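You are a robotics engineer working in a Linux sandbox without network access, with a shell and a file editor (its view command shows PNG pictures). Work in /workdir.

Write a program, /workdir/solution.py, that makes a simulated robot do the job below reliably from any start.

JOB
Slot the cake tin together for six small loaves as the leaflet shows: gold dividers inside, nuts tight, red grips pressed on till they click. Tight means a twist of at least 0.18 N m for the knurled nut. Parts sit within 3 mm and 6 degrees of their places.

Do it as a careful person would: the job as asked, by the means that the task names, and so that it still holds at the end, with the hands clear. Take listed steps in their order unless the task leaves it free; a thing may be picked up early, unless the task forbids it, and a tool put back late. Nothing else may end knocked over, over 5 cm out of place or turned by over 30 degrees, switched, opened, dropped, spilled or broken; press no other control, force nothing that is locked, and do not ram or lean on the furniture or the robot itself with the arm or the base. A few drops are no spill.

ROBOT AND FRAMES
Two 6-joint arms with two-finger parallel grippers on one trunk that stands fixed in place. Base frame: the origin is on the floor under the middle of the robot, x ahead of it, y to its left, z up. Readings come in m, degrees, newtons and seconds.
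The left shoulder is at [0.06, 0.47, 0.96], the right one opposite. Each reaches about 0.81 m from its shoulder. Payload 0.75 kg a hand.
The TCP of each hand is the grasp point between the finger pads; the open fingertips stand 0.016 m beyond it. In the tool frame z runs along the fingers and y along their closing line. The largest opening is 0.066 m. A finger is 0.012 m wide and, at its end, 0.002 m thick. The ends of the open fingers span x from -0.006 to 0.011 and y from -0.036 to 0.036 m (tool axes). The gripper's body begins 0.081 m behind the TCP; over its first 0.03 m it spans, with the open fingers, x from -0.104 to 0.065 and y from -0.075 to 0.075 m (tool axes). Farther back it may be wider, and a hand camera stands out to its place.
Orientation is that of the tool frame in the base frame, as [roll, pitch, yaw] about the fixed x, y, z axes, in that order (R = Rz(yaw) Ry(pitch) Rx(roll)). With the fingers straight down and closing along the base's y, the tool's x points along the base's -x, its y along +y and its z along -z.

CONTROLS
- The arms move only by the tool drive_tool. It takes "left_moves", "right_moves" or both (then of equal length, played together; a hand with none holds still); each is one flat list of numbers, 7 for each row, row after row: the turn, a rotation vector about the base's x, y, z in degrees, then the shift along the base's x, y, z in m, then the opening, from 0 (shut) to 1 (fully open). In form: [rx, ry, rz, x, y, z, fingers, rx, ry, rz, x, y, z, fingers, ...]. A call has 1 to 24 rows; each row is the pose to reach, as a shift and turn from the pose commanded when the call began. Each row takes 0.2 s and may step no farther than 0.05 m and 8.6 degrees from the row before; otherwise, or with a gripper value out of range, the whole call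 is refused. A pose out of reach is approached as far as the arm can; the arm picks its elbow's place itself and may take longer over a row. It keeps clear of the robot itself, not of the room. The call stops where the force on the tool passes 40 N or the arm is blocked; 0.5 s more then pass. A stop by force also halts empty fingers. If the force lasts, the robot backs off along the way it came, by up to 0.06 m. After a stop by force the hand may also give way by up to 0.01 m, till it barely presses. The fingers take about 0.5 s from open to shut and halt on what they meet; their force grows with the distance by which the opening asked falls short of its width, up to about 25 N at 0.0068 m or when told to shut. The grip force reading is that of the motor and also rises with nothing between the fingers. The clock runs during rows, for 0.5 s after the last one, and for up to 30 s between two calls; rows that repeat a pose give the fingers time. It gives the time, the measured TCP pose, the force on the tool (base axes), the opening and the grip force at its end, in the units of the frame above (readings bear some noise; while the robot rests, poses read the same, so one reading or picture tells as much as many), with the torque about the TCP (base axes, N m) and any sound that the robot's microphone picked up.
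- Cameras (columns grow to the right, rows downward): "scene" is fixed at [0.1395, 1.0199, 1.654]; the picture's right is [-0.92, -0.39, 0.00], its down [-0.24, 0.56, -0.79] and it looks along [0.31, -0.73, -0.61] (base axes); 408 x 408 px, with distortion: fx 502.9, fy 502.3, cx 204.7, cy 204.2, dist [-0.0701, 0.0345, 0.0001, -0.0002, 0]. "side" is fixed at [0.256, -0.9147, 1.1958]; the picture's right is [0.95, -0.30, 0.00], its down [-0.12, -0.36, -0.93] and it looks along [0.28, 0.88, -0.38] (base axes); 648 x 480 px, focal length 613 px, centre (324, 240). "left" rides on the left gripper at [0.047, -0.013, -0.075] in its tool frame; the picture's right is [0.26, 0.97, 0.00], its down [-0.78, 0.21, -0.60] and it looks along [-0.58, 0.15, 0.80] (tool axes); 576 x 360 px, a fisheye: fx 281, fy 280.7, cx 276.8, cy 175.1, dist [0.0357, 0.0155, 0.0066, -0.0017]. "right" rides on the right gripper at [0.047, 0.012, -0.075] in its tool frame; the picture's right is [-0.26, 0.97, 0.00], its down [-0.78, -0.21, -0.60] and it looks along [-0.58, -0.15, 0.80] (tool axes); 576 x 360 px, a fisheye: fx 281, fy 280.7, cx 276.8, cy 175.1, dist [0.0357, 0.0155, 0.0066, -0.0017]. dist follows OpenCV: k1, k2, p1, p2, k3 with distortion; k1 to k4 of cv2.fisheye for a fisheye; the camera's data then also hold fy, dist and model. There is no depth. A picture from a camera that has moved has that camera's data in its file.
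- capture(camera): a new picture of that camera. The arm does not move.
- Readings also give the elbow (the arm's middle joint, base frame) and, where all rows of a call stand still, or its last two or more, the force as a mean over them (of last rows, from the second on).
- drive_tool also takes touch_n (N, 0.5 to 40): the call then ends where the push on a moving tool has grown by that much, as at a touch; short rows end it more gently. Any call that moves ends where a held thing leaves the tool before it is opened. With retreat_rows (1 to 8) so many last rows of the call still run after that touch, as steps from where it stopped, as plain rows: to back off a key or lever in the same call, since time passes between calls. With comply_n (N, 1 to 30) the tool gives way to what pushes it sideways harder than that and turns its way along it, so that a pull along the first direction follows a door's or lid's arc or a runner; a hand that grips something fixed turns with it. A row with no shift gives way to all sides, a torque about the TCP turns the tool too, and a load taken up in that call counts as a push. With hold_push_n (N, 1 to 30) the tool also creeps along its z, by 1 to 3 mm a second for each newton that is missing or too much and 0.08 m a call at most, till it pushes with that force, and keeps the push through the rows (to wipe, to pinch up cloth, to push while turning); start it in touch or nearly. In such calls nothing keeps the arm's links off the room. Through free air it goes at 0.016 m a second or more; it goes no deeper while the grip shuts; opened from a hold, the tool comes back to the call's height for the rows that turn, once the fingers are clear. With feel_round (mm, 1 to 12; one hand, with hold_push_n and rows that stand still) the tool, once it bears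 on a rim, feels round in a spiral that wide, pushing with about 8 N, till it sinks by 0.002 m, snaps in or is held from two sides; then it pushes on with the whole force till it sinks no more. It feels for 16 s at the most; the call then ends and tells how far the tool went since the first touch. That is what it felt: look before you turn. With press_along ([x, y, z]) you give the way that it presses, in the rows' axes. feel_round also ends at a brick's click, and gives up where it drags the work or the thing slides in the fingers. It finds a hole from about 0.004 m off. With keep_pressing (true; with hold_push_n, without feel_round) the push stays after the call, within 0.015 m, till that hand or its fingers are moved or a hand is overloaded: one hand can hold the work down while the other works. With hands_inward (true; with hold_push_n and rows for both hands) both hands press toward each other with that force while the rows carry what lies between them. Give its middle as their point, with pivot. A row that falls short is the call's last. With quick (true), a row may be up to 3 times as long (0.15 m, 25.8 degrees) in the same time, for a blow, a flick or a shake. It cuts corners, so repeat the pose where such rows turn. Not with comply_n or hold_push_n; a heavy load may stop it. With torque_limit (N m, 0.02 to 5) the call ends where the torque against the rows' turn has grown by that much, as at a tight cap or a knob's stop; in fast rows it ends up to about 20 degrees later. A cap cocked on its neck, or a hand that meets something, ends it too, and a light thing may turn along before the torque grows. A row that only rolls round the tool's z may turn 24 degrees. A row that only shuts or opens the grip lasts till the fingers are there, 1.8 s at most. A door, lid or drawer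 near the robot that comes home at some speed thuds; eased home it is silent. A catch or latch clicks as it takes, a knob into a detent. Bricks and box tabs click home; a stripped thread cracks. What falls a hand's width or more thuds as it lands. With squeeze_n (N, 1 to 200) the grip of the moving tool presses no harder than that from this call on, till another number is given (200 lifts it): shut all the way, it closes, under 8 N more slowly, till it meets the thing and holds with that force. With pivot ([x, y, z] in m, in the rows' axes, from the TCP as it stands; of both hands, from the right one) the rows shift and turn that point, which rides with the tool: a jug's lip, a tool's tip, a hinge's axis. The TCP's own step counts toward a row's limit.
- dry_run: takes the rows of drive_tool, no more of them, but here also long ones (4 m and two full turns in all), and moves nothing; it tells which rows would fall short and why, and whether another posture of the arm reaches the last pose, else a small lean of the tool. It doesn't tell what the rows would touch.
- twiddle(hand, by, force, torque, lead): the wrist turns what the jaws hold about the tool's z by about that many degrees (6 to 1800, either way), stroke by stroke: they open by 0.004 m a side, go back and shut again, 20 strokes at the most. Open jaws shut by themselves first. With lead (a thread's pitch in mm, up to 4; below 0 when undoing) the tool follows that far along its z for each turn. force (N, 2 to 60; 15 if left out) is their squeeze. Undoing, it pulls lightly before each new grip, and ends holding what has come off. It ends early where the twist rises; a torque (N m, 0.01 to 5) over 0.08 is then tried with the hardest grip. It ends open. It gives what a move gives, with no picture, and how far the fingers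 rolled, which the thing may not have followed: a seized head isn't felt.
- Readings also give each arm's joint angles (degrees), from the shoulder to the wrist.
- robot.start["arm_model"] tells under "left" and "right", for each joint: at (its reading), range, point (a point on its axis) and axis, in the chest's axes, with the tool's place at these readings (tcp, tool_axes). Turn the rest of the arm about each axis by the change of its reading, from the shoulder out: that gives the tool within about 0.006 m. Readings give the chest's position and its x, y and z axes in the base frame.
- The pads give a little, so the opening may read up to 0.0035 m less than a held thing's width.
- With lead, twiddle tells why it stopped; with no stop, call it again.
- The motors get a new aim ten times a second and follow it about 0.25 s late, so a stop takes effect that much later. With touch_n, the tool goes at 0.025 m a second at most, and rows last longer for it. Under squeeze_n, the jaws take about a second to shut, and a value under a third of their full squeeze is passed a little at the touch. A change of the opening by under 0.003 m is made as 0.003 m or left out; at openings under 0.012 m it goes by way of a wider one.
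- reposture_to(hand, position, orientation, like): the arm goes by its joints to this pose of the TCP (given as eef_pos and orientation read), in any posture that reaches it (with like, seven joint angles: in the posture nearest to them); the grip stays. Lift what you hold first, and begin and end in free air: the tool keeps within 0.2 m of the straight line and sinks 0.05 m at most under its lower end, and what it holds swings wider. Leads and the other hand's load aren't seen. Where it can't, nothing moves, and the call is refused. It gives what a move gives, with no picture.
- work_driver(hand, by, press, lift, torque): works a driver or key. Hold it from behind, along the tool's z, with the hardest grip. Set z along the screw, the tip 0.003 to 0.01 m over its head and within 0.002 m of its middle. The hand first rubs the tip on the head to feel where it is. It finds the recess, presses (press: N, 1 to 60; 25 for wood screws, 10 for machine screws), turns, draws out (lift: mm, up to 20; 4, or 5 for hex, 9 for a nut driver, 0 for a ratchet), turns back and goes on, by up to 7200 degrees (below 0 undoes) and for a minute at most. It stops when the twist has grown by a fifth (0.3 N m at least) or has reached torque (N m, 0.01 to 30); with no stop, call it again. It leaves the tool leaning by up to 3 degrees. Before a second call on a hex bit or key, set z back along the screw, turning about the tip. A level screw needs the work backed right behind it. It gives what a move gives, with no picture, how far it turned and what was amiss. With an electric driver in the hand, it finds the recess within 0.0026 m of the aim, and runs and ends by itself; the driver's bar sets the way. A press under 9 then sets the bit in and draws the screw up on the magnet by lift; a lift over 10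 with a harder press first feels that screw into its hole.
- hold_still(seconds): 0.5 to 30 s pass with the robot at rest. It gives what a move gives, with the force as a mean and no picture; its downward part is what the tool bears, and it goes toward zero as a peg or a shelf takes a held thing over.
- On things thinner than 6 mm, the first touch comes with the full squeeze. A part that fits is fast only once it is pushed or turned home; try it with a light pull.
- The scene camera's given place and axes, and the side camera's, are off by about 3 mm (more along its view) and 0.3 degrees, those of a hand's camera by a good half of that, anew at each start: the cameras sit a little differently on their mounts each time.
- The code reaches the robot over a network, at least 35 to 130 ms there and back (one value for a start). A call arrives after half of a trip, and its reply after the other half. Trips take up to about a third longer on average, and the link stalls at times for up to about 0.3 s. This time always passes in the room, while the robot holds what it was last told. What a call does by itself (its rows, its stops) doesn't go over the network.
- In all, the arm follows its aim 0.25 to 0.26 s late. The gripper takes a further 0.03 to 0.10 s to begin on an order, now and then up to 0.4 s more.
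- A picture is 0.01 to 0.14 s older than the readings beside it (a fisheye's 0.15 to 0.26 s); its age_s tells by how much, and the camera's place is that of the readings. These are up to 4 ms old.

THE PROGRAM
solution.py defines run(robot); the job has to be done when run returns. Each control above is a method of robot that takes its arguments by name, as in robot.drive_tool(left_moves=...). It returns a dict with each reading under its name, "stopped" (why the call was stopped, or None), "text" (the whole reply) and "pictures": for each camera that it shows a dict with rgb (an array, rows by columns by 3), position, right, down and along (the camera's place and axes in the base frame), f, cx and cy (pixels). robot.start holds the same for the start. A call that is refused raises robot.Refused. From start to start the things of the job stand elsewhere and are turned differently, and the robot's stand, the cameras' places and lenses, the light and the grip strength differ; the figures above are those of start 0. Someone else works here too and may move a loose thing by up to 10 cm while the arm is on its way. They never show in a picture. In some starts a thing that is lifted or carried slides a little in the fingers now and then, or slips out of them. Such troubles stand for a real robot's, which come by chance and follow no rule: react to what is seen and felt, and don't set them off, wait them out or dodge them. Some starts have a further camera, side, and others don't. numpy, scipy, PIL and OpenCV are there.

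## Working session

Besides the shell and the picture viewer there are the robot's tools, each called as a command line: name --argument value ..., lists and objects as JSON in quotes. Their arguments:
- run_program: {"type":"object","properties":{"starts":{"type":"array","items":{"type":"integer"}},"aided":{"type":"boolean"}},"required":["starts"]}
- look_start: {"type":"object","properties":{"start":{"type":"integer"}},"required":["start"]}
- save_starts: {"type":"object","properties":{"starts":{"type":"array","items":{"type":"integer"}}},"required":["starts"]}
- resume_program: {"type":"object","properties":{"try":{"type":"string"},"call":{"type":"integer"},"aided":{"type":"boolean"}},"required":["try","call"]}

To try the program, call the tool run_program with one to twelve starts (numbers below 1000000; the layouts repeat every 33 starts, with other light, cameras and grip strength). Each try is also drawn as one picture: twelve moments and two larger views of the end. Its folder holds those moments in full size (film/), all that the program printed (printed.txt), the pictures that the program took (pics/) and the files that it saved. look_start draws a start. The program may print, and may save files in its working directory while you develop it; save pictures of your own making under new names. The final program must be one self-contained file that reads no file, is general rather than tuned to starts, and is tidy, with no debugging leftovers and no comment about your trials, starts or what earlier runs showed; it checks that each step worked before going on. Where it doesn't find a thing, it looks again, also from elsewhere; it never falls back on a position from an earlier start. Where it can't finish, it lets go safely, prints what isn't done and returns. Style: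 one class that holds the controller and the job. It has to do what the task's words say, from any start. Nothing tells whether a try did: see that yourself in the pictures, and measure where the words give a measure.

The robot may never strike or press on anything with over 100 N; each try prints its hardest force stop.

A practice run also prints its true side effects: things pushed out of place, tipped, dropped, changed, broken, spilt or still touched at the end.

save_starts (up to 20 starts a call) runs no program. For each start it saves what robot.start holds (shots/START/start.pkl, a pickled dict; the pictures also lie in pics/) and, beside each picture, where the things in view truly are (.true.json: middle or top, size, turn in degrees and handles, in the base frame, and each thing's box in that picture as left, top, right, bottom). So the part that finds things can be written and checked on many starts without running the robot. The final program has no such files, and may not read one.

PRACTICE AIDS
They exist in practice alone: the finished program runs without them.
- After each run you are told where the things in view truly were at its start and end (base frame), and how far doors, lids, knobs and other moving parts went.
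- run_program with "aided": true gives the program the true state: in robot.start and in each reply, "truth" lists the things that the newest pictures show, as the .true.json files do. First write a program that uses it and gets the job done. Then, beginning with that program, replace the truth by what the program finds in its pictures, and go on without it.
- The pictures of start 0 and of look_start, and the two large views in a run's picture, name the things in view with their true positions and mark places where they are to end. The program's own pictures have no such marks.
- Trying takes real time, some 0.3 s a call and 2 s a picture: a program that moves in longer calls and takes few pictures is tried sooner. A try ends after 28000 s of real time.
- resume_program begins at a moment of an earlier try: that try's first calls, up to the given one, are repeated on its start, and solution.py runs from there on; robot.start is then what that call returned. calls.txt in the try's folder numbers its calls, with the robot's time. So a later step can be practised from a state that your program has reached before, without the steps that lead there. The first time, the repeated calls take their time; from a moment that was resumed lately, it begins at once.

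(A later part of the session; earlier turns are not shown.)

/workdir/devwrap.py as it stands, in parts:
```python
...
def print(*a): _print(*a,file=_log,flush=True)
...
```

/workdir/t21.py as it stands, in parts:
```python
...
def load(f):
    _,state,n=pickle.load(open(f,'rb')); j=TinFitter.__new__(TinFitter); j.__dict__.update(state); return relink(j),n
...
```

```bash
cd /workdir && cat p4_d_tin.py; awk '$1>=519 && $1<=547' runs/065_start57/calls.txt | cut -c1-200
```

```text
    # ---- turning the tin

    def corner_tracks(self, arm, frames):
        """The ways in which a hand can follow a stud or a nut through these poses of the plate, and how far."""
        others, tracks = self.obstacles(*(body for body in self.bodies if hangs_on(body, self.plate))), []
        walled = any(wall.parent is self.plate for wall in self.small.walls)
        turns = np.array([wrap(yaw_of(frame) - yaw_of(frames[0])) for frame in frames])
        # On a nut the hand turns with the tin, which trails, but keeps clockwise of it: that can only tighten the nut.
        turns -= np.clip(0.7 * turns, 0, 11 * DEG)
        for corner in self.corners:
            points = [apply(frame @ corner.seat, MM * Z) for frame in frames]
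            headings = bearing(arm, points[0]) + turns if corner.part else [bearing(arm, point) for point in points]
            shallow = walled and corner.part is None
            for lean, swing in product(range(0, 31 if shallow else 51, 10), range(-100, 61, 20) if corner.part else (-25, 0, 25)):
                tools = [pinch(point, hand_axes(heading + swing * DEG, lean * DEG), (5.5 if walled else 12) * MM)
                         for point, heading in zip(points, headings)]
                strains = []
                for tool in tools:
                    if effort(arm, tool) > 1 or min(room(tool, 0.04, others, TABLE + WALL_HIGH * walled)) < 5 * MM:
                        break
                    strains.append(effort(arm, tool))
                if len(strains) > 1:
                    cost = max(strains) ** 2 + lean / (25 if shallow else 50) + abs(swing) / 100 + bool(corner.part)
                    width = 2 * (NUT_RADIUS if corner.part else STUD_RADIUS)
                    tracks.append(Record(tools=np.array(tools), count=len(strains), cost=cost, width=width,
                                         opening=width + 0.018, squeeze=12 if corner.part else 200))
        return tracks

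    def plan_turn(self, frames):
        """A track for each hand, such that the two take the tin as far as they can through these poses."""
        plans = []
        for left, right in product(*(self.corner_tracks(arm, frames) for arm in self.arms)):
            clear = (hands_gap(left.tools, right.tools) > 0.015) & (left.tools[:, 1, 3] > right.tools[:, 1, 3] - 0.03)
            count = min(left.count, right.count, [*clear, False].index(False))
            if count > 1:
                plans.append((count, -left.cost - right.cost, (left, right)))
        if not plans:
            raise RuntimeError("can't get both hands on the tin")
        count, _, pair = max(plans, key=lambda plan: plan[:2])
        for track in pair:
            track.tools = track.tools[:count]
        return pair

    def kept_clear(self, frames):
        """Poses of the tin, shifted to the right as far as it takes to clear the small stand and the loose parts."""
        bodies = [self.small, *(part for part in self.loose if part.parent is None and part.local[1, 3] > frames[0][1, 3])]
        points = np.vstack([apply(world(body), body.shape.points) for body in bodies])
        shifts = -np.outer(np.arange(0, 0.06, 2 * MM), Y)
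        for frame in frames:
            local = apply(inverse(frame), points - shifts[:, None])
            clear = np.abs(local[..., :2]).max(2).min(1) > PLATE_HALF + 5 * MM
            yield shifted(frame, shifts[clear.argmax()])

    def turn_tin(self, goal, done=lambda: False):
        """Slides the tin towards a pose with both hands, each pinching a stud or a nut."""
        for attempt in range(8):
            start = self.plate.local
            distance, angle = apart(start, goal)
            if distance < (8 + 2 * attempt) * MM and angle < (5 + attempt) * DEG or done():
                return
            trail = 5 * DEG * np.sign(wrap(yaw_of(goal) - yaw_of(start))) * any(corner.part for corner in self.corners)
            shares = np.linspace(0, 1, int(max(distance / 0.012, angle / (6 * DEG))) + 3)
            frames = [pose(between(start, goal, min(1, 2 * share))[:3, 3], between(start, goal, share))
                      @ flat(0, 0, 0, share * trail) for share in shares]
            holds = list(zip(self.arms, self.plan_turn([start, *self.kept_clear(frames[1:])])))
            if not self.pinch_corners(holds):
                continue
            before = self.hand_line()
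            reply = self.drive({arm.side: self.route(arm, [self.plate.local @ inverse(start) @ tool
                                                           for tool in track.tools[1:]], 0.016) for arm, track in holds}, True)
            self.relax(*self.arms)
            self.plate.local = self.hand_line() @ inverse(before) @ self.plate.local
            self.let_go([track.opening for _, track in holds], *self.arms, height=0.06)
            self.loosen(self.plate, planar(9, 4) if reply["stopped"] else planar(3, 1.5))
            for stand in (self.small, self.large):
                self.loosen(stand, planar(1.5, 0.5))
            self.confirm(self.plate, *self.arms)
        raise RuntimeError("the tin doesn't follow the hands")

    def pinch_corners(self, holds):
        """Shuts hands on studs or nuts, given as (arm, track). False if the tin has moved or they miss."""
        start, arms = self.plate.local, [arm for arm, _ in holds]
        for arm, track in holds:
            arm.opening = track.opening
        self.fly([(arm, shifted(track.tools[0], 0.055 * Z)) for arm, track in holds])
        if not self.confirm(self.plate, *arms) or apart(self.plate.local, start)[0] > 8 * MM:
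            return False
        goals = [(arm, self.plate.local @ inverse(start) @ track.tools[0]) for arm, track in holds]
        if self.close_on(goals, [track.width for _, track in holds], [track.squeeze for _, track in holds]):
            return True
        self.let_go([track.opening for _, track in holds], *arms, height=0.06)
        self.loosen(self.plate, planar(3, 1.5))
        self.confirm(self.plate, *arms)
        return False

    def hand_line(self):
        """The level frame between the two hands' pads."""
        a, b = (apply(arm.hand.local, PAD) for arm in self.arms)
        return flat(*(a + b)[:2] / 2, 0, np.arctan2(*(a - b)[1::-1]))

    def tin_places(self):
        """Places beside the small stand at which the tin can turn, from the nearest to the farthest."""
        side = apply(self.small.local, (self.small.shape.boxes[0, 1, 0], 0, 0))[1]
        return [(max(self.front + back, 0.385), side - SWEEP, TABLE) for back in (0.01, 0.035, 0.06)]

    def present(self, tasks, strain):
        """Turns the tin, where needed, till a hand can do one of the tasks, and returns that one."""
        for attempt in range(4):
            ready = [task for task in tasks if strain(self.plate.local, task) <= 1]
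            if ready:
                return ready[0]
            choices, yaw = [], yaw_of(self.plate.local)
            for frame in self.kept_clear([flat(x, y + nearer, z, yaw + angle * DEG) for (x, y, z), nearer, angle in
                                          product(self.tin_places(), (0, 0.035), range(-170, 171, 10))]):
                angle = wrap(yaw_of(frame) - yaw) / DEG
                strains = np.array([strain(frame, task) for task in tasks])
                gain = np.interp(strains, (0.5, 0.85, 1, 3), (1, 0.8, 0.1, 0)).sum()
                choices.append((gain - abs(angle + 10) / 250 - 2 * apart(frame, self.plate.local)[0], frame))
            goal = max(choices, key=lambda choice: choice[0])[1]
            self.clear_way(goal)
            self.turn_tin(goal, lambda: min(strain(self.plate.local, task) for task in tasks) < 0.75)
        raise RuntimeError("can't turn the tin to where the hand reaches")

    def work_pose(self):
        """A pose for the tin in which each arm works along one set of walls."""
        choices = []
        for place, yaw in product(self.tin_places(), range(-60, -34, 5)):
            frame = flat(*place, yaw * DEG)
            cost = sum(self.wall_hold(arm, wall, [frame @ seat]).cost for arm, wall, seat in (
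                (self.left, self.small.walls[0], wall_seat(LONG_ROWS[0], False)),
                (self.left, self.small.walls[0], wall_seat(LONG_ROWS[-1], False)),
                (self.right, self.large.walls[0], wall_seat(CROSS_ROWS[0], True)),
                (self.right, self.large.walls[0], wall_seat(CROSS_ROWS[-1], True))))
            choices.append((cost + abs(yaw + 45) / 100 + 6 * max(0, self.front + 0.04 - place[0]), frame))
        return facing(min(choices, key=lambda choice: choice[0])[1], yaw_of(self.plate.local))

    def clear_way(self, goal, slide=0 * X):
        """Moves the loose parts away from where the tin is going to turn, and from where the small stand is to slide."""
        centres = np.linspace(self.plate.local[:2, 3], goal[:2, 3], 5)

        def in_the_way(part):
            points = apply(world(part), part.shape.points[::4])
            ahead = min(self.board_edge(point - share * slide)[0] for point in points for share in (0, 0.5, 1))
            return (part.parent is None or not part.flat) and (
                length(centres - points[:, None, :2]).min() < SWEEP + 0.01 or (slide.any() and ahead < 8 * MM))

        for attempt in range(12):
            blocking = [part for part in self.loose if in_the_way(part)]
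            if blocking:
                self.move_part(blocking[attempt % len(blocking)])

    def make_room(self, work):
        """Finds the nuts and the grips, and clears the table for the tin."""
        self.search_loose()
        self.clear_way(work, self.stand_slide(work))
        self.park(self.left)
        short = SWEEP + 3 * MM - off_board(self.large.local, self.large.shape, work[:3, 3])[0]
        short = min(short, 0.037 - apart(self.large.local, self.large.home)[0])
        if short > 4 * MM:
            self.slide_stand(self.right, self.large, self.large.walls[1], -short * self.large.local[:3, 1])
519 745.1 s capture
520 761.3 s drive_tool
521 762.5 s drive_tool
522 762.8 s capture
523 763.0 s capture
524 764.4 s drive_tool
525 765.2 s drive_tool
526 766.0 s drive_tool
527 767.2 s drive_tool
528 768.4 s drive_tool
529 769.6 s drive_tool
530 770.9 s drive_tool
531 771.8 s drive_tool
532 772.7 s drive_tool
533 773.9 s drive_tool
534 779.5 s drive_tool
535 780.3 s reposture_to
536 781.1 s reposture_to
537 782.0 s drive_tool
538 783.1 s drive_tool
539 784.6 s drive_tool
540 784.9 s capture
541 785.0 s capture
542 790.4 s capture
543 790.5 s capture
544 790.6 s capture
545 790.7 s capture
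546 809.1 s drive_tool
547 809.4 s capture
```

```bash
cd /workdir && cat pc.py && python pc.py 065_start57 3 519 547 && ls runs/065_start57/film
```

```text
# pc.py run cols from to [cam] [every] -> montage of pictures taken by calls from..to
import sys,glob,os,cv2,numpy as np
run,cols,a,b=sys.argv[1],*map(int,sys.argv[2:5]); cam=sys.argv[5] if len(sys.argv)>5 else ''; ev=int(sys.argv[6]) if len(sys.argv)>6 else 1
F=[f for f in sorted(glob.glob(f'/workdir/runs/{run}/pics/*.png'),key=lambda s:int(os.path.basename(s).split('_')[0])) if not os.path.basename(f).startswith('000')]
caps=[l.split()[:2] for l in open(f'/workdir/runs/{run}/calls.txt') if 'capture' in l][-len(F):]
I=[]
for f,(n,t) in [(f,c) for f,c in zip(F,caps) if a<=int(c[0])+1<=b and cam in os.path.basename(f)][::ev]:
    im=cv2.imread(f); s=min(480/im.shape[1],300/im.shape[0]); im=cv2.resize(im,None,fx=s,fy=s,interpolation=cv2.INTER_AREA); c=np.zeros((300,480,3),np.uint8); c[:im.shape[0],:im.shape[1]]=im
    cv2.putText(c,'#%d %ss %s'%(int(n)+1,t,os.path.basename(f)[:-4]),(4,16),0,0.55,(0,255,255),2); I.append(c)
print(len(I))
while len(I)%cols: I.append(I[0]*0)
cv2.imwrite('/workdir/v/a.png',np.vstack([np.hstack(I[i:i+cols]) for i in range(0,len(I),cols)]))
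10
00_0s.png
01_54s.png
02_118s.png
03_182s.png
04_282s.png
05_390s.png
06_602s.png
07_791s.png
08_972s.png
09_1136s.png
10_1398s.png
11_1624s.png
```

View /workdir/v/a.png

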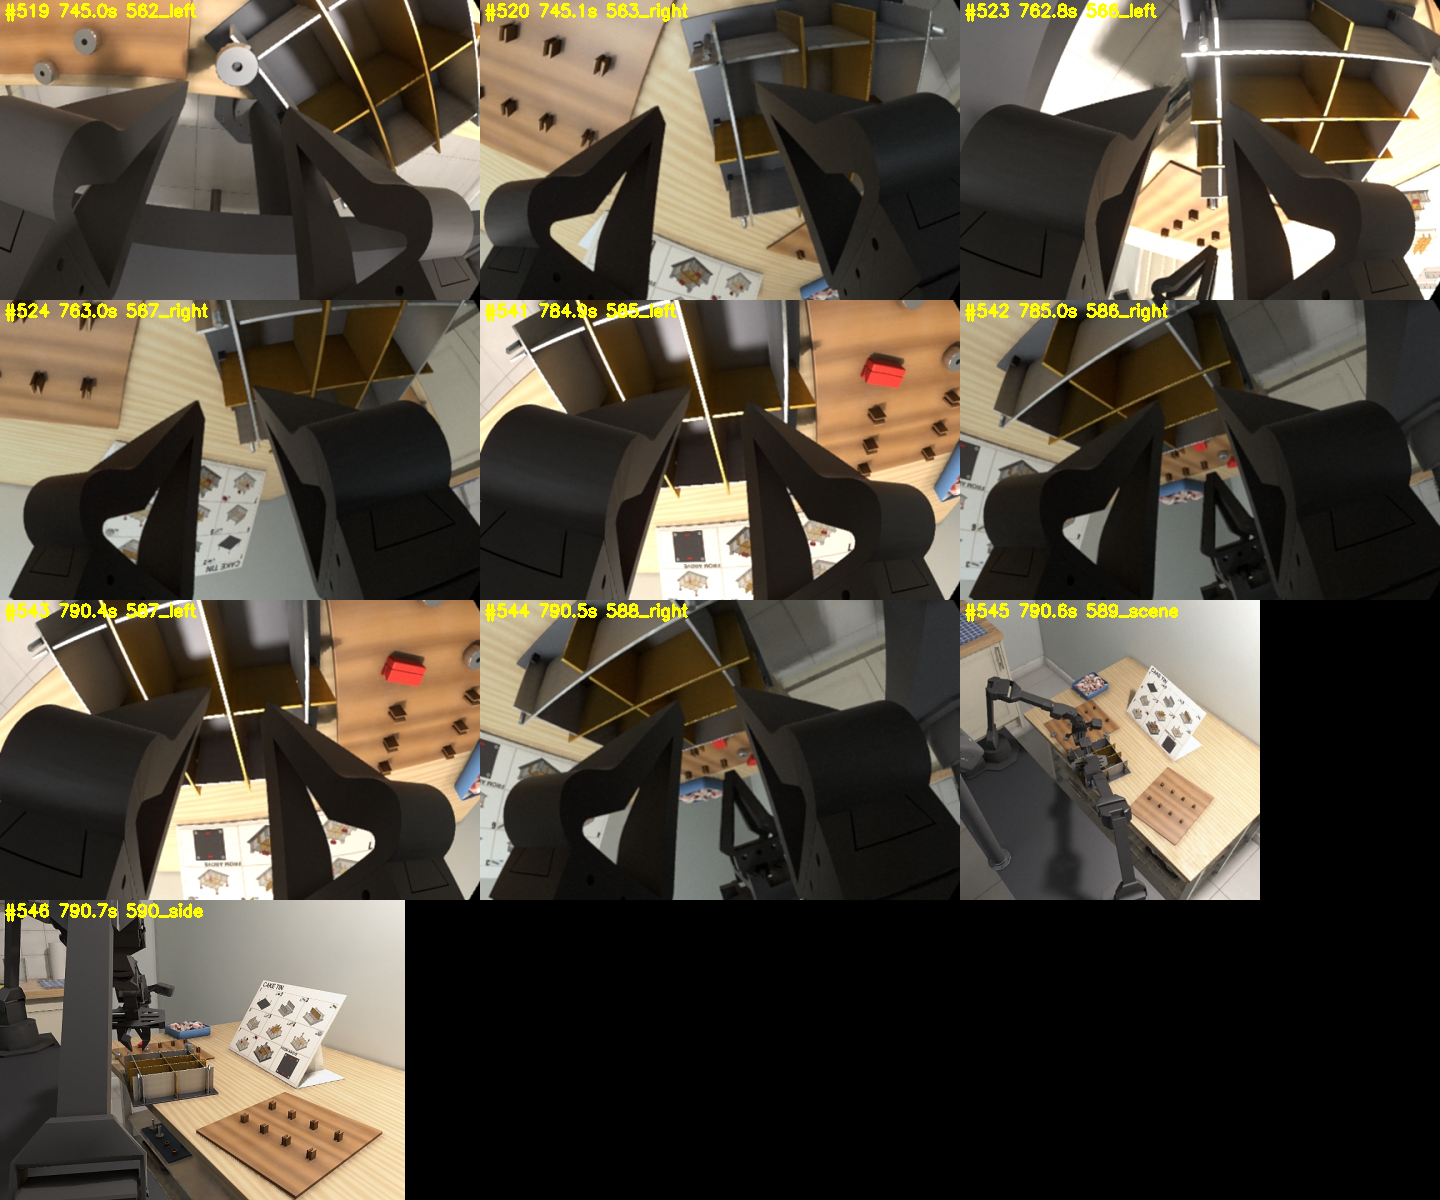

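```bash
cd /workdir && grep -H "   look " runs/06[0-5]_*/log.txt | grep -v start57 | cut -c6-130 | head -60; echo; grep -H "left the tool" runs/0[56]*/log.txt | cut -c6-110 | head -40; python - <<'E'
import json,glob,collections
c=collections.Counter()
for d in sorted(glob.glob('/workdir/shots/*')):
    T={}
    for f in glob.glob(d+'/**/*.true.json',recursive=True):
        J=json.load(open(f)); J=J if isinstance(J,list) else J.get('things',J)
        for t in J:
            T[(t['name'],tuple(t.get('centre',t.get('middle',()))))]=1
    c[(sum('nut' in k[0] for k in T),sum('grip' in k[0] for k in T))]+=1
print(c)
E
```

```text
062_start43/log.txt:   look 702 l 0.26 n313 strain 1.0 84 8 6 - - 3 13 4 - 10 - 20
062_start47/log.txt:   look 830 l 0.20 n242 strain 1.5 60 - 22 25 - - - - 10 4 - - - 17
062_start77/log.txt:   look 559 lr 0.21 n715 strain 1.9 73 23 14 14 80 20 15 11 6 8 6
062_start81/log.txt:   look 883 l 0.18 n209 strain 2.1 36 - 1 19 - - - - 4 14 - - - 17
065_start65/log.txt:   look 561 lr 0.19 n853 strain 3.0 24 14 21 29 - 18 17 18 24 10 -
065_start69/log.txt:   look 469 lr 0.21 n898 strain 3.5 76 11 18 21 73 16 22 16 9 9 20

051_start41/log.txt:   [stop] 1176s row 24 (right hand): the held thing left the tool; the commanded
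051_start41/log.txt:   [stop] 1305s row 3 (right hand): the held thing left the tool; the commanded 
051_start49/log.txt:   [stop] 919s row 10 (left hand): the held thing left the tool; the commanded 
051_start50/log.txt:   [stop] 729s row 16 (left hand): the held thing left the tool; the commanded 
051_start55/log.txt:   [stop] 1408s row 3 (left hand): the held thing left the tool; the commanded p
051_start55/log.txt:   [stop] 1409s ft hand): the held thing left the tool; the commanded pose is no
051_start58/log.txt:   [stop] 449s row 4 (right hand): the held thing left the tool; the commanded 
051_start64/log.txt:   [stop] 588s row 3 (left hand): the held thing left the tool; the commanded p
060_start37/log.txt:   [stop] 1168s row 6 (right hand): the held thing left the tool; the commanded 
062_start43/log.txt:   [stop] 649s row 6 (left hand): the held thing left the tool; the commanded p
062_start43/log.txt:   [stop] 666s row 6 (left hand): the held thing left the tool; the commanded p
062_start43/log.txt:   [stop] 1324s row 17 (left hand): the held thing left the tool; the commanded 
062_start49/log.txt:   [stop] 1115s row 17 (right hand): the held thing left the tool; the commanded
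062_start77/log.txt:   [stop] 693s row 20 (right hand): the held thing left the tool; the commanded
062_start77/log.txt:   [stop] 769s row 5 (left hand): the held thing left the tool; the commanded p
062_start77/log.txt:   [stop] 962s row 18 (right hand): the held thing left the tool; the commanded
062_start86/log.txt:   [stop] 987s row 12 (left hand): the held thing left the tool; the commanded 
062_start86/log.txt:   [stop] 1334s row 5 (right hand): the held thing left the tool; the commanded 
064_start43/log.txt:   [stop] 1122s row 14 (right hand): the held thing left the tool; the commanded
065_start54/log.txt:   [stop] 410s row 4 (right hand): the held thing left the tool; the commanded 
065_start54/log.txt:   [stop] 1396s row 1 (right hand): the held thing left the tool; the commanded 
065_start57/log.txt:   [stop] 780s row 23 (left hand): the held thing left the tool; the commanded 
065_start59/log.txt:   [stop] 645s row 7 (left hand): the held thing left the tool; the commanded p
065_start59/log.txt:   [stop] 646s ft hand): the held thing left the tool; the commanded pose is no
065_start59/log.txt:   [stop] 664s row 8 (left hand): the held thing left the tool; the commanded p
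065_start60/log.txt:   [stop] 507s row 4 (right hand): the held thing left the tool; the commanded 
065_start60/log.txt:   [stop] 746s row 4 (left hand): the held thing left the tool; the commanded p
065_start60/log.txt:   [stop] 758s row 7 (left hand): the held thing left the tool; the commanded p
065_start60/log.txt:   [stop] 777s row 7 (left hand): the held thing left the tool; the commanded p
065_start60/log.txt:   [stop] 793s row 7 (left hand): the held thing left the tool; the commanded p
065_start60/log.txt:   [stop] 1458s row 5 (right hand): the held thing left the tool; the commanded 
065_start63/log.txt:   [stop] 1197s row 11 (left hand): the held thing left the tool; the commanded 
065_start65/log.txt:   [stop] 269s row 3 (left hand): the held thing left the tool; the commanded p
065_start65/log.txt:   [stop] 388s row 4 (right hand): the held thing left the tool; the commanded 
065_start65/log.txt:   [stop] 776s row 16 (left hand): the held thing left the tool; the commanded 
065_start65/log.txt:   [stop] 1154s row 5 (right hand): the held thing left the tool; the commanded 
065_start69/log.txt:   [stop] 622s row 24 (right hand): the held thing left the tool; the commanded
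065_start94/log.txt:   [stop] 726s row 8 (left hand): the held thing left the tool; the commanded p
065_start94/log.txt:   [stop] 745s row 6 (left hand): the held thing left the tool; the commanded p
065_start94/log.txt:   [stop] 764s row 6 (left hand): the held thing left the tool; the commanded p
Counter({(4, 2): 40})
```

```bash
cd /workdir && cut -c1-210 runs/065_start95/log.txt | uniq | grep -v "^ *[0-9]*s #[0-9]*    " | head -90
```

```text
== checkpoint 1 call 13 t=36
  70s #27   search 7 views  ['n[ 3.8 -0.  -0.2] ', 'g[ 3.2 -1.6 -0.1] ', 'n[ 3.5 -0.8  0.1] ', 'n[ 3.5 -1.1  0.5] ', 'n[ 3.6 -1.   0.4] ', 'g[ 3.5 -1.2  0.2] ']
  70s #27 move nut [377.8 163.  751.8] [ 3.8 -0.  -0.2] y48.1 t21
  92s #39   lower left 0.5 [-0.2 -0.7] Fz 5.8
  96s #44  moved True [(array([418.9, 261.4, 754.7]), '[ 2.9 -1.6 -0.3] y77.0 t0')]
 114s #58 slid large stand [ -0.7 -36.2  -0. ] got [ -0.7 -35.9] 1.0 [ 1.  -2.6  0. ] y89.7 t0 gap 1.7
 167s #101 turned [399.2 -34.1] 135 off [ 0.4 -0.1] -1.5 [ 2.6 -2.2 -0. ] y-0.5 t0 ['-', '-', '-', '-']
== checkpoint 2 call 102 t=171
 186s #114 slid small stand [-40.    0.2  -0. ] got [-37.2   1.9] 0.4 [ 2.8 -0.5  0. ] y-0.8 t0 gap 1.7
   [stop] 220s row 2 (left hand): the held thing left the tool; the commanded p
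 221s #140 !! RuntimeError side_walls:2711/place_walls:2260/place_wall:2240/lower_wall:2852/lower_wall:2215/lower:2824/lower:1470/drive:1399/send:1338
Trouble: the wall has slipped out of the fingers
 232s #149  shows wall True [ 2.9 -1.3 -0.7] y-0.4 t6
 232s #149 recovered [ 2.8 -0.9 -0. ] y-0.6 t0
== checkpoint 2 call 150 t=234
 234s #152  seat err 1.6 [-1.1  0.3 -0.3  5.7  0.2  0.2] t6 [5.7]
   [stop] 254s row 4 (left hand): the held thing left the tool; the commanded p
 255s #167 !! RuntimeError side_walls:2711/place_walls:2260/place_wall:2239/lift_wall:2127/rise:1463/go:1456/drive:1399/send:1338
Trouble: the wall has slipped out of the fingers
 268s #176  shows wall True [ 2.9 -0.5  1.1] y-0.5 t0
 268s #176 recovered [ 2. -1. -0.] y-0.5 t0
== checkpoint 2 call 177 t=269
 315s #214 lowered left 0.3 in 22 calls seat err 1.1 [-0.9 -0.1 -0.8 -0.2  0.   0.2] t0 [-0.2  5.6]
== checkpoint 3 call 215 t=317
 364s #254 lowered left -0.2 in 23 calls seat err 0.8 [ 0.3 -0.5 -0.5  0.2 -0.  -0. ] t0 [4.1 0.2 5.7]
== checkpoint 4 call 255 t=370
 437s #324 !! RuntimeError end_walls:2722/place_walls:2260/place_wall:2240/lower_wall:2852/lower_wall:2221
Trouble: a wall doesn't go down into its place
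 444s #330 recovered [ 1.9 -2.2 -0. ] y-0.5 t0
== checkpoint 4 call 331 t=446
 489s #380 lowered left 1.0 in 44 calls seat err 0.2 [ 0.8 -1.3 -0.  -0.2 -0.2 -0.2] t0 []
 534s #421 lowered left 0.0 in 27 calls seat err 0.0 [ 0.7 -0.1 -0.4 -0.1 -0.1  0. ] t0 []
== checkpoint 5 call 422 t=536
   [stop] 551s row 4 (right hand): the held thing left the tool; the commanded 
 552s #435 !! RuntimeError cross_dividers:2725/place_walls:2260/place_wall:2239/lift_wall:2127/rise:1463/go:1456/drive:1399/send:1338
Trouble: the wall has slipped out of the fingers
 566s #444  shows wall True [ 1.  -2.6  1.1] y0.1 t0
 566s #444 recovered [ 2.4 -1.3 -0. ] y-0.2 t0
== checkpoint 5 call 445 t=567
 614s #489 lowered left -0.5 in 25 calls seat err 0.0 [ 0.3  0.2 -0.5  0.1 -0.1 -0. ] t0 []
 658s #528 lowered left -0.9 in 22 calls seat err 0.1 [ 0.8  1.5 -0.1 -0.1 -0.1 -0.1] t0 []
 661s #532  offset 1.0 grid [ 0.1 -0.3  0.2] max 0.8
 675s #547  offset 1.6 grid [0.8 0.  0.2] max 1.4
 676s #550  offset 1.4 grid [ 0.7 -0.1  0.2] max 1.4
 678s #553  offset 0.8 grid [ 0.3 -0.1  0.2] max 0.8
 681s #556  offset 0.4 grid [ 0.  -0.2  0.2] max 0.6
 682s #559  offset 0.1 grid [-0.3  0.1  0.2] max 0.9
 686s #564  offset 0.8 grid [-0.3 -0.1  0.2] max 1.0
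== checkpoint 6 call 565 t=689
 729s #603   lower left 7.8 [2.2 0.2] Fz 11.7
 742s #617   lower left 4.0 [ 0.4 -1. ] Fz 12.8
 749s #622   started True [0.8 1.1] gap 0.6 up 1.2 n828
 854s #681 nut True ['-', '-', '-', '99@821'] [ 2.  -1.4 -0. ] y0.1 t0 grid [ 0.2 -0.4  0.2] max 1.3
== checkpoint 6 call 682 t=855
 855s #684  offset 0.1 grid [ 0.2 -0.4  0.2] max 1.3
 890s #706 turned [424.2  -4.2] 76 off [ 8.6 -1. ] 2.8 [ 2.8 -2.2 -0. ] y-0.1 t0 ['-', '-', '-', '99@821']
   [stop] 916s row 5 (left hand): the held thing left the tool; the commanded p
 917s #726 !! RuntimeError nuts:2739/fit_nut_on:2913/fit_nut_on:2495/carry:2873/carry:1451/fly:2876/fly:1441/drive:1399/send:1338
Trouble: the nut has slipped out of the fingers
 929s #735   search 1 views  ['g[ 2.7 -0.4  0.2] ', 'n[ 2.1 -1.8  0.3] ', 'n[ 2.8 -0.7  0.4] ', 'n[ 1.9 -0.9  0.3] ', 'g[ 1.9 -1.6 -0.1] ']
 929s #735 recovered [ 2.5 -1.9 -0. ] y0.1 t0
== checkpoint 6 call 736 t=934
 934s #738  offset 0.2 grid [-0.  -0.6  0.2] max 1.2
 946s #749  close False [('l', '0.0', array([ 2.7, -2.1,  2.2]))]
 953s #755   search 1 views  ['g[2.8 0.6 0.2] ', 'n[ 3.  -0.9  0.3] ', 'n[ 2.4 -1.4  0.4] ', 'n[ 2.7 -0.5  0.4] ', 'g[ 2.2 -1.2 -0.1] ']
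 953s #755   look_again nut [388.6 270.2 754.5] lean -0 calls 4 None | old [-46.4 -27.8  -0.5] y83.0 t0
 999s #790   lower left 6.3 [-0.7 -0.2] Fz 12.9
1006s #795   started False [5.7 3.8] gap 3.0 up 5.2 n834
1017s #804 !! RuntimeError nuts:2739/fit_nut_on:2913/fit_nut_on:2496/set_nut:2361/see_held:2849/see_held:2177
CRASH 1017s KeyboardInterrupt() script:2946/persist:2861/persist:2694/logged:2860/tb:2865
end calls 804 t 1017.3
```

```bash
cd /workdir && cat p4_f_nuts.py && python pc.py 065_start95 3 775 804 left
```

```text
    # ---- nuts

    def stud_tool(self, frame, corner, above=0.0):
        """The upright tool pose that holds a nut so far above the beginning of a stud's thread."""
        place = apply(frame @ corner.seat, (THREAD + above + NUT_HOLD) * Z)
        return pose(place, hand_axes(bearing(self.left, place)))

    def steadyings(self, frame, corner):
        """The ways in which the right hand can hold the tin by a corner while the left one turns a nut."""
        tool, tracks = self.stud_tool(frame, corner), self.corner_tracks(self.right, [frame, frame])
        tools = np.array([tool @ flat(0, 0, 0, angle * DEG) for angle in range(0, 360, 30)])
        for track in tracks:
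            gap = min(hands_gap(shifted(track.tools[0], rise * Z), tools).min() for rise in (0, 0.06))
            track.strain = max(effort(self.right, track.tools[0]), 1.4 - gap / 0.03)
            track.cost += 0.01 / max(gap, MM) - 4 * apart(track.tools[0], tool)[0] + 100 * max(0, track.strain - 1)
        return tracks

    def stud_strain(self, frame, corner):
        """How awkward it is to work at a stud; beyond the table's edge, a push on it would tip the tin."""
        tool = self.stud_tool(frame, corner, 0.015)
        strain = max(effort(self.left, tool), 1 + (self.front - 0.06 - tool[0, 3]) / 0.04)
        if strain > 1:
            return strain
        return max(strain, min([1.5] + [track.strain for track in self.steadyings(frame, corner)]))

    def choose_nut_hold(self, nut):
        holds = [hold for hold in self.part_holds(nut, (0,)) if nut.flat and hold.raised < MM]
        for hold in holds:
            hold.tool = pose(world(nut)[:3, 3] + (NUT_HOLD - 2 * MM) * Z - MM * hold.tool[:3, 0], hold.tool)
        return min(holds, key=lambda hold: hold.cost, default=None)

    def steady(self, corner):
        """Has the right hand hold the tin still for the work at a stud."""
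        for _ in range(3):
            track = min(self.steadyings(self.plate.local, corner), key=lambda track: track.cost, default=None)
            if track is None or track.strain > 1.1:
                break
            # So light a squeeze would slip before it could undo a nut.
            track.squeeze = 8 if track.width > NUT_RADIUS else track.squeeze
            if self.pinch_corners([(self.right, track)]):
                return
        raise RuntimeError("can't hold the tin still")

    def upright(self, place, angle, ahead=0.0):
        """The left arm's joint readings with the tool upright, its last joint at an angle and a place so far along its x."""
        arm = self.left
        for shift in (ahead, 0):
            joints = np.r_[joints_for(arm, pose(place, hand_axes(bearing(arm, place))))[:5], angle]
            place = place - shift * true_pose(arm, joints, arm.errors)[:3, 0]
        return joints

    def roll(self, joints, fast, **options):
        """Turns the left hand's last joint, which shakes the other joints' play out. Fast rows may do nothing but roll."""
        arm = self.left
        last = self.aim_for(arm, joints, 0)
        count = int(abs(last - arm.aim)[5] / ((23 if fast else 7) * DEG)) + 2
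        aims = np.linspace(np.r_[last[:5], arm.aim[5]], last, count) if fast else np.linspace(arm.aim, last, count)[1:]
        reply = self.send({arm.side: [*aims, last]}, True, **options)
        arm.slack[:5] = 0
        return reply

    def set_nut(self, corner):
        """Sets the held nut on a stud, trying ever farther around where that is seen. True once the thread holds it."""
        arm, nut = self.left, self.left.held
        for attempt in range(-1, 9):
            self.see_held(arm)
            if apply(inverse(arm.hand.local), world(nut)[:3, 3])[2] < NUT_HOLD - 9 * MM:
                break
            stud, bias = apply(self.plate.local @ corner.seat, (THREAD - NUT_HALF) * Z), arm.bias
            aside = turn((bearing(arm, stud) + np.pi + 2.4 * (attempt - 1)) * Z) @ X * 0.7 * MM * max(attempt, 0) ** 0.5
            tool = shifted(arm.hand.local, stud + aside - apply(world(nut), -NUT_HALF * Z))
            tool = pose(tool[:3, 3], turn(np.cross(tool[:3, 2], -Z)) @ tool[:3, :3])
            self.go([(arm, shifted(tool, (14 if attempt < 0 else 8) * MM * Z))], 0.7 * MM, 0.012)
            if attempt >= 0:
                started = self.lower(arm, shifted(tool, -3 * MM * Z), 5 * MM) < 6.5 * MM and self.start_nut(corner)
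                arm.bias = bias
                if started:
                    return True
                self.take_nut_off()
        return False

    def start_nut(self, corner):
        """Gives the nut that sits on its stud a first stroke. True if it stays there under a light pull."""
        arm = self.left
        self.fingers(0, arm, squeeze=LIGHT_SQUEEZE)
        self.roll(self.upright(arm.hand.local[:3, 3], STROKE), True, torque_limit=0.17)
        arm.ahead, before = 0, arm.hand.local
        self.drive({arm.side: self.route(arm, [shifted(before, 5 * MM * Z)])}, True)
        risen, (aside, above) = arm.hand.local[2, 3] - before[2, 3], self.gap_to_stud(corner)
        self.drive({arm.side: self.route(arm, [before])}, True)
        return aside < 5 * MM and (risen < 1.5 * MM or above < 4.5 * MM)

    def gap_to_stud(self, corner):
        """How far the held nut is seen from the beginning of a stud's thread: across the line of sight, and in height."""
        arm = self.left
        view = self.views(arm)[0]
        self.find_in_hand(arm, view)
        doubt, thread, place = self.doubt.copy(), apply(corner.seat, THREAD * Z), world(arm.held)[:3, 3]
        # A pull on a nut that holds may lift the tin's corner.
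        self.loosen(self.plate, spread(2, 0.5))
        result = self.weigh([view], [body for body in self.bodies if hangs_on(body, self.plate)])
        plate, self.doubt = self.plate.local @ nudge((result.gain @ result.state)[self.plate.rows]), doubt
        sight = unit(place - world(view.node)[:3, 3])
        return length(np.cross(apply(plate, thread) - place, sight)), (place - apply(self.plate.local, thread))[2]

    def take_nut_off(self):
        """Turns the held nut back beyond where it was set on, so that the thread can't hold it, and lifts it."""
        arm = self.left
        self.roll(self.upright(arm.hand.local[:3, 3], -STROKE), True)
        self.rise(9 * MM, arm)
        self.fingers(0, arm)
        self.roll(self.upright(arm.hand.local[:3, 3], FIRST_ROLL), True)
        self.learn_lag(arm)

    def regrip(self, nut, squeeze, ahead, above, angle=-STROKE):
        """Lets go of a nut on its stud, turns the hand back, and takes the nut so far along and below the TCP."""
        arm = self.left

        def goal():
            return true_pose(arm, self.upright(world(nut)[:3, 3] + above * Z, angle, ahead), arm.errors)

        if arm.opening == 0:
            place = apply(arm.hand.local, arm.ahead * X)
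            self.loosen(self.plate, planar(0.5, 0.2) * length((place - world(nut)[:3, 3])[:2]) / MM)
            self.fingers(NUT_OPENING, arm)
            back = self.upright(np.r_[place[:2], max(goal()[2, 3], SWING_HEIGHT)], angle, ahead)
            if self.roll(back, True)["stopped"]:
                self.roll(back, True)
            self.learn_lag(arm)
        for _ in range(3):
            self.loosen(self.plate, planar(1, 0.4))
            self.loosen(nut, spread((0, 0, 0.5), 0))
            self.confirm(self.plate, arm)
            if effort(arm, goal()) > 1.25 or self.right.gap < STUD_RADIUS:
                raise RuntimeError("the tin hasn't stayed still")
            miss = np.abs(goal() - arm.hand.local)[:3, 3]
            if np.any(miss > MM * np.array([7, 7, 13])):
                arm.opening = NUT_OPENING
                self.rise(max(0, 0.03 + (goal() - arm.hand.local)[2, 3]), arm)
                self.fly([(arm, shifted(goal(), 0.03 * Z))])
                self.confirm(self.plate, arm)
                self.close_on([(arm, goal())], 2 * NUT_RADIUS, squeeze)
            else:
                # The lead that short moves need against friction would be too much for the next stroke.
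                bias = arm.bias
                if np.any(miss > MM * np.array([1.5, 1.5, 2])):
                    self.go([(arm, goal())], 1.2 * MM, rounds=3)
                self.fingers(0, arm, squeeze=squeeze)
                arm.bias = bias
            if abs(arm.gap - 0.025) < 4 * MM:
                arm.ahead, arm.axis = ahead, apply(arm.hand.local, ahead * X)
                return
            self.let_go(NUT_OPENING, arm)
            self.loosen(self.plate, planar(4, 2))
        self.fallen.append(nut)
        raise RuntimeError("can't get hold of a nut on its stud")

    def screw(self, nut, angle, fast=False, **options):
        """Turns the nut in the left hand about its stud, till the last joint is at an angle."""
        arm, before = self.left, self.left.joints[5]
        reply = self.roll(self.upright(arm.axis, angle, arm.ahead * (not fast)), fast, **options)
        height = nut.local[2, 3] - (arm.joints[5] - before) / (2 * np.pi) * PITCH
        nut.local = pose((*nut.local[:2, 3], max(NUT_SEAT, height)))
        return reply

    def tighten(self, nut):
        """One slow stroke with the hardest grip, in small steps once the nut bites. Returns the twist that it has borne."""
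        arm, last, most, free = self.left, 0, 0, False
        self.regrip(nut, 200, 2.2 * MM, NUT_HOLD)
        while most < TIGHT_TWIST and last > most - 0.08 and arm.aim[5] < STROKE - 3 * DEG:
            step = 84 if free else np.interp(last, (0.1, 0.2), (6.5, 2.5))
            reply = self.screw(nut, min(STROKE, (arm.aim - arm.bias)[5] + step * DEG), **{"torque_limit": 0.07} if free else {})
            twist = 0 if reply["stopped"] else reply["left_wrist_torque"][2] - WRIST_FRICTION
            last, most, free = twist, max(most, min(last + 0.02, twist)), twist < 0.06 and not reply["stopped"]
            if arm.gap < 0.021 or length((apply(arm.hand.local, arm.ahead * X) - arm.axis)[:2]) > 5 * MM:
                break
        return most

    def screw_down(self, nut):
        """Runs the nut down and tightens it. True once it sits on the walls and has borne the twist."""
        arm, twists = self.left, []
        for _ in range(16):
            if nut.local[2, 3] > NUT_SEAT + 2 * MM:
                self.regrip(nut, LIGHT_SQUEEZE, 0.7 * MM, NUT_HOLD + MM)
                arm.axis = world(nut)[:3, 3] + (NUT_HOLD + MM) * Z
                self.screw(nut, STROKE, True, torque_limit=0.17)
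            else:
                twists.append(self.tighten(nut))
                if max(twists) > TIGHT_TWIST or sum(twist > 0.85 * TIGHT_TWIST for twist in twists) > 2:
                    return True
        return False

    def fit_nut_on(self, corner):
        arm = self.left
        if corner.part is None:
            self.fetch("nut", self.choose_nut_hold)
        self.steady(corner)
        tool = self.stud_tool(self.plate.local, corner)
        if corner.part is None:
            self.carry(arm, shifted(tool @ flat(0, 0, 0, FIRST_ROLL), 0.025 * Z))
            if not self.set_nut(corner):
                raise RuntimeError("a nut doesn't go on to its stud")
            self.install(arm.held, corner)
            arm.held = None
        else:
            arm.opening = NUT_OPENING
            self.fly([(arm, shifted(tool, 0.05 * Z))])
        corner.done = self.screw_down(corner.part)
        self.leave_tin()
        if not corner.done:
            raise RuntimeError("a nut doesn't get tight")

    def slacken(self, corner):
        """Undoes a tight nut by one stroke."""
        self.steady(corner)
        self.left.opening, corner.done = NUT_OPENING, False
        self.regrip(corner.part, 200, 2.2 * MM, NUT_HOLD, STROKE)
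        self.screw(corner.part, STROKE - 145 * DEG)
        self.leave_tin()

    def leave_tin(self):
        self.take_weight(self.arms)
        self.let_go(NUT_OPENING, *self.arms, height=0.06)
        self.loosen(self.plate, planar(2, 1))
        self.confirm(self.plate, *self.arms)
5
```

```bash
cd /workdir && for s in 59 60 94 69 63 65; do echo "-- $s"; grep -E "left the tool|turned|Trouble|close False" runs/065_start$s/log.txt | cut -c1-130; done
```

```text
-- 59
 106s #60 turned [385.   16.6] 135 off [ 8.7 -1.6] -4.0 [ 2.7  3.  -0. ] y0.0 t0 ['-', '-', '-', '-']
   [stop] 645s row 7 (left hand): the held thing left the tool; the commanded p
   [stop] 646s ft hand): the held thing left the tool; the commanded pose is no
   [stop] 664s row 8 (left hand): the held thing left the tool; the commanded p
 732s #563 turned [395.1  53. ] -4 off [ 5.1 -2.3] -3.0 [ 2.2  2.8 -0. ] y-0.1 t0 ['-', '-', '-', '31@821']
-- 60
 195s #118 turned [397.  -81.4] 130 off [0.9 0.7] -0.9 [ 2.9 -0.6 -0. ] y0.1 t0 ['-', '-', '-', '-']
   [stop] 507s row 4 (right hand): the held thing left the tool; the commanded 
Trouble: the wall has slipped out of the fingers
   [stop] 746s row 4 (left hand): the held thing left the tool; the commanded p
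   [stop] 758s row 7 (left hand): the held thing left the tool; the commanded p
   [stop] 777s row 7 (left hand): the held thing left the tool; the commanded p
   [stop] 793s row 7 (left hand): the held thing left the tool; the commanded p
 860s #657 turned [447.  -76.4] 90 off [-0.7  4.7] 1.5 [ 2.3 -0.7 -0. ] y-0.1 t0 ['-', '-', '-', '248@821']
1066s #777 turned [447.  -74.1] 1 off [5.1 0. ] 3.3 [ 2.1 -0.1 -0. ] y-0.3 t0 ['72@821', '-', '-', '248@821']
1306s #942 turned [447.  -74.7] -95 off [23.4  3.3] 20.0 [ 2.4 -0.4 -0. ] y0.7 t0 ['73@821', '285@821', '-', '249@821']
   [stop] 1458s row 5 (right hand): the held thing left the tool; the commanded 
Trouble: the tin hasn't stayed still
1637s #1183 turned [422.  -71.7] -56 off [ 1.8 -0.1] 3.3 [ 1.8  0.3 -0. ] y-0.3 t0 ['75@821', '284@821', '265@821', '248@821']
-- 94
 122s #77 turned [447.1 -29.4] 135 off [0.7 0.2] -1.0 [ 1.8  2.8 -0. ] y-0.0 t0 ['-', '-', '-', '-']
   [stop] 726s row 8 (left hand): the held thing left the tool; the commanded p
   [stop] 745s row 6 (left hand): the held thing left the tool; the commanded p
   [stop] 764s row 6 (left hand): the held thing left the tool; the commanded p
 822s #646 turned [447.1  -4.5] 65 off [ 8.4 -4.8] 1.2 [ 1.5  2.7 -0. ] y-0.8 t0 ['-', '-', '-', '137@821']
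1034s #778 turned [472.1  13.7] -14 off [ 7.6 -4.9] 0.5 [ 0.7  1.8 -0. ] y-0.8 t0 ['279@821', '-', '-', '137@821']
1255s #918 turned [497.1  17.7] -95 off [-0.2  1.9] 1.5 [ 0.9  2.6 -0. ] y-0.3 t0 ['279@821', '225@821', '-', '137@821']
1615s #1150 turned [447.1   1.8] -64 off [ 8.7 -9.5] -1.2 [-0.3  2.3 -0. ] y-0.7 t0 ['283@821', '225@821', '297@821', '137@821']
-- 69
  90s #51 turned [385.  -35.4] 135 off [9.2 0. ] -2.7 [-0.8 -2.3 -0. ] y-0.7 t0 ['-', '-', '-', '-']
   [stop] 622s row 24 (right hand): the held thing left the tool; the commanded
 627s #473 turned [394.1   0.5] 4 off [ 22.9 -15.6] 63.7 [-2.  -3.1  0. ] y-0.3 t0 ['-', '-', '-', '29@821']
1048s #732 turned [385.  16.] 176 off [0.7 2.8] 1.8 [-1.3 -3.2 -0. ] y0.2 t0 ['323@821', '58@821', '-', '29@821']
-- 63
 116s #73 turned [385.  -87.6] 130 off [1.  1.7] -1.5 [ 1.   1.1 -0. ] y-0.5 t0 ['-', '-', '-', '-']
 881s #613 turned [385. -62.] -73 off [ 15.6 -11.6] -42.2 [ 0.6  1.4 -0. ] y-0.5 t0 ['356@821', '-', '-', '303@821']
1107s #752 turned [385.  -72.2] -66 off [10.7 -8.5] 0.3 [ 0.7  1.3 -0. ] y0.4 t0 ['355@821', '-', '137@821', '304@821']
   [stop] 1197s row 11 (left hand): the held thing left the tool; the commanded 
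-- 65
 161s #97 turned [385.  -30.5] 135 off [1.7 1.9] -1.9 [ 0.7  1.4 -0. ] y0.1 t0 ['-', '-', '-', '-']
   [stop] 269s row 3 (left hand): the held thing left the tool; the commanded p
Trouble: the wall has slipped out of the fingers
   [stop] 388s row 4 (right hand): the held thing left the tool; the commanded 
Trouble: the wall has slipped out of the fingers
   [stop] 776s row 16 (left hand): the held thing left the tool; the commanded 
 831s #589 turned [395.6   6.6] 2 off [ 0.6 -1.7] -3.0 [ 0.2  0.9 -0. ] y0.5 t0 ['-', '-', '-', '298@821']
   [stop] 1154s row 5 (right hand): the held thing left the tool; the commanded 
Trouble: the tin hasn't stayed still
1271s #866 turned [395.6  33.8] -91 off [4.9 2. ] 0.2 [ 0.5  0.8 -0. ] y0.3 t0 ['359@821', '230@821', '-', '296@821']
```

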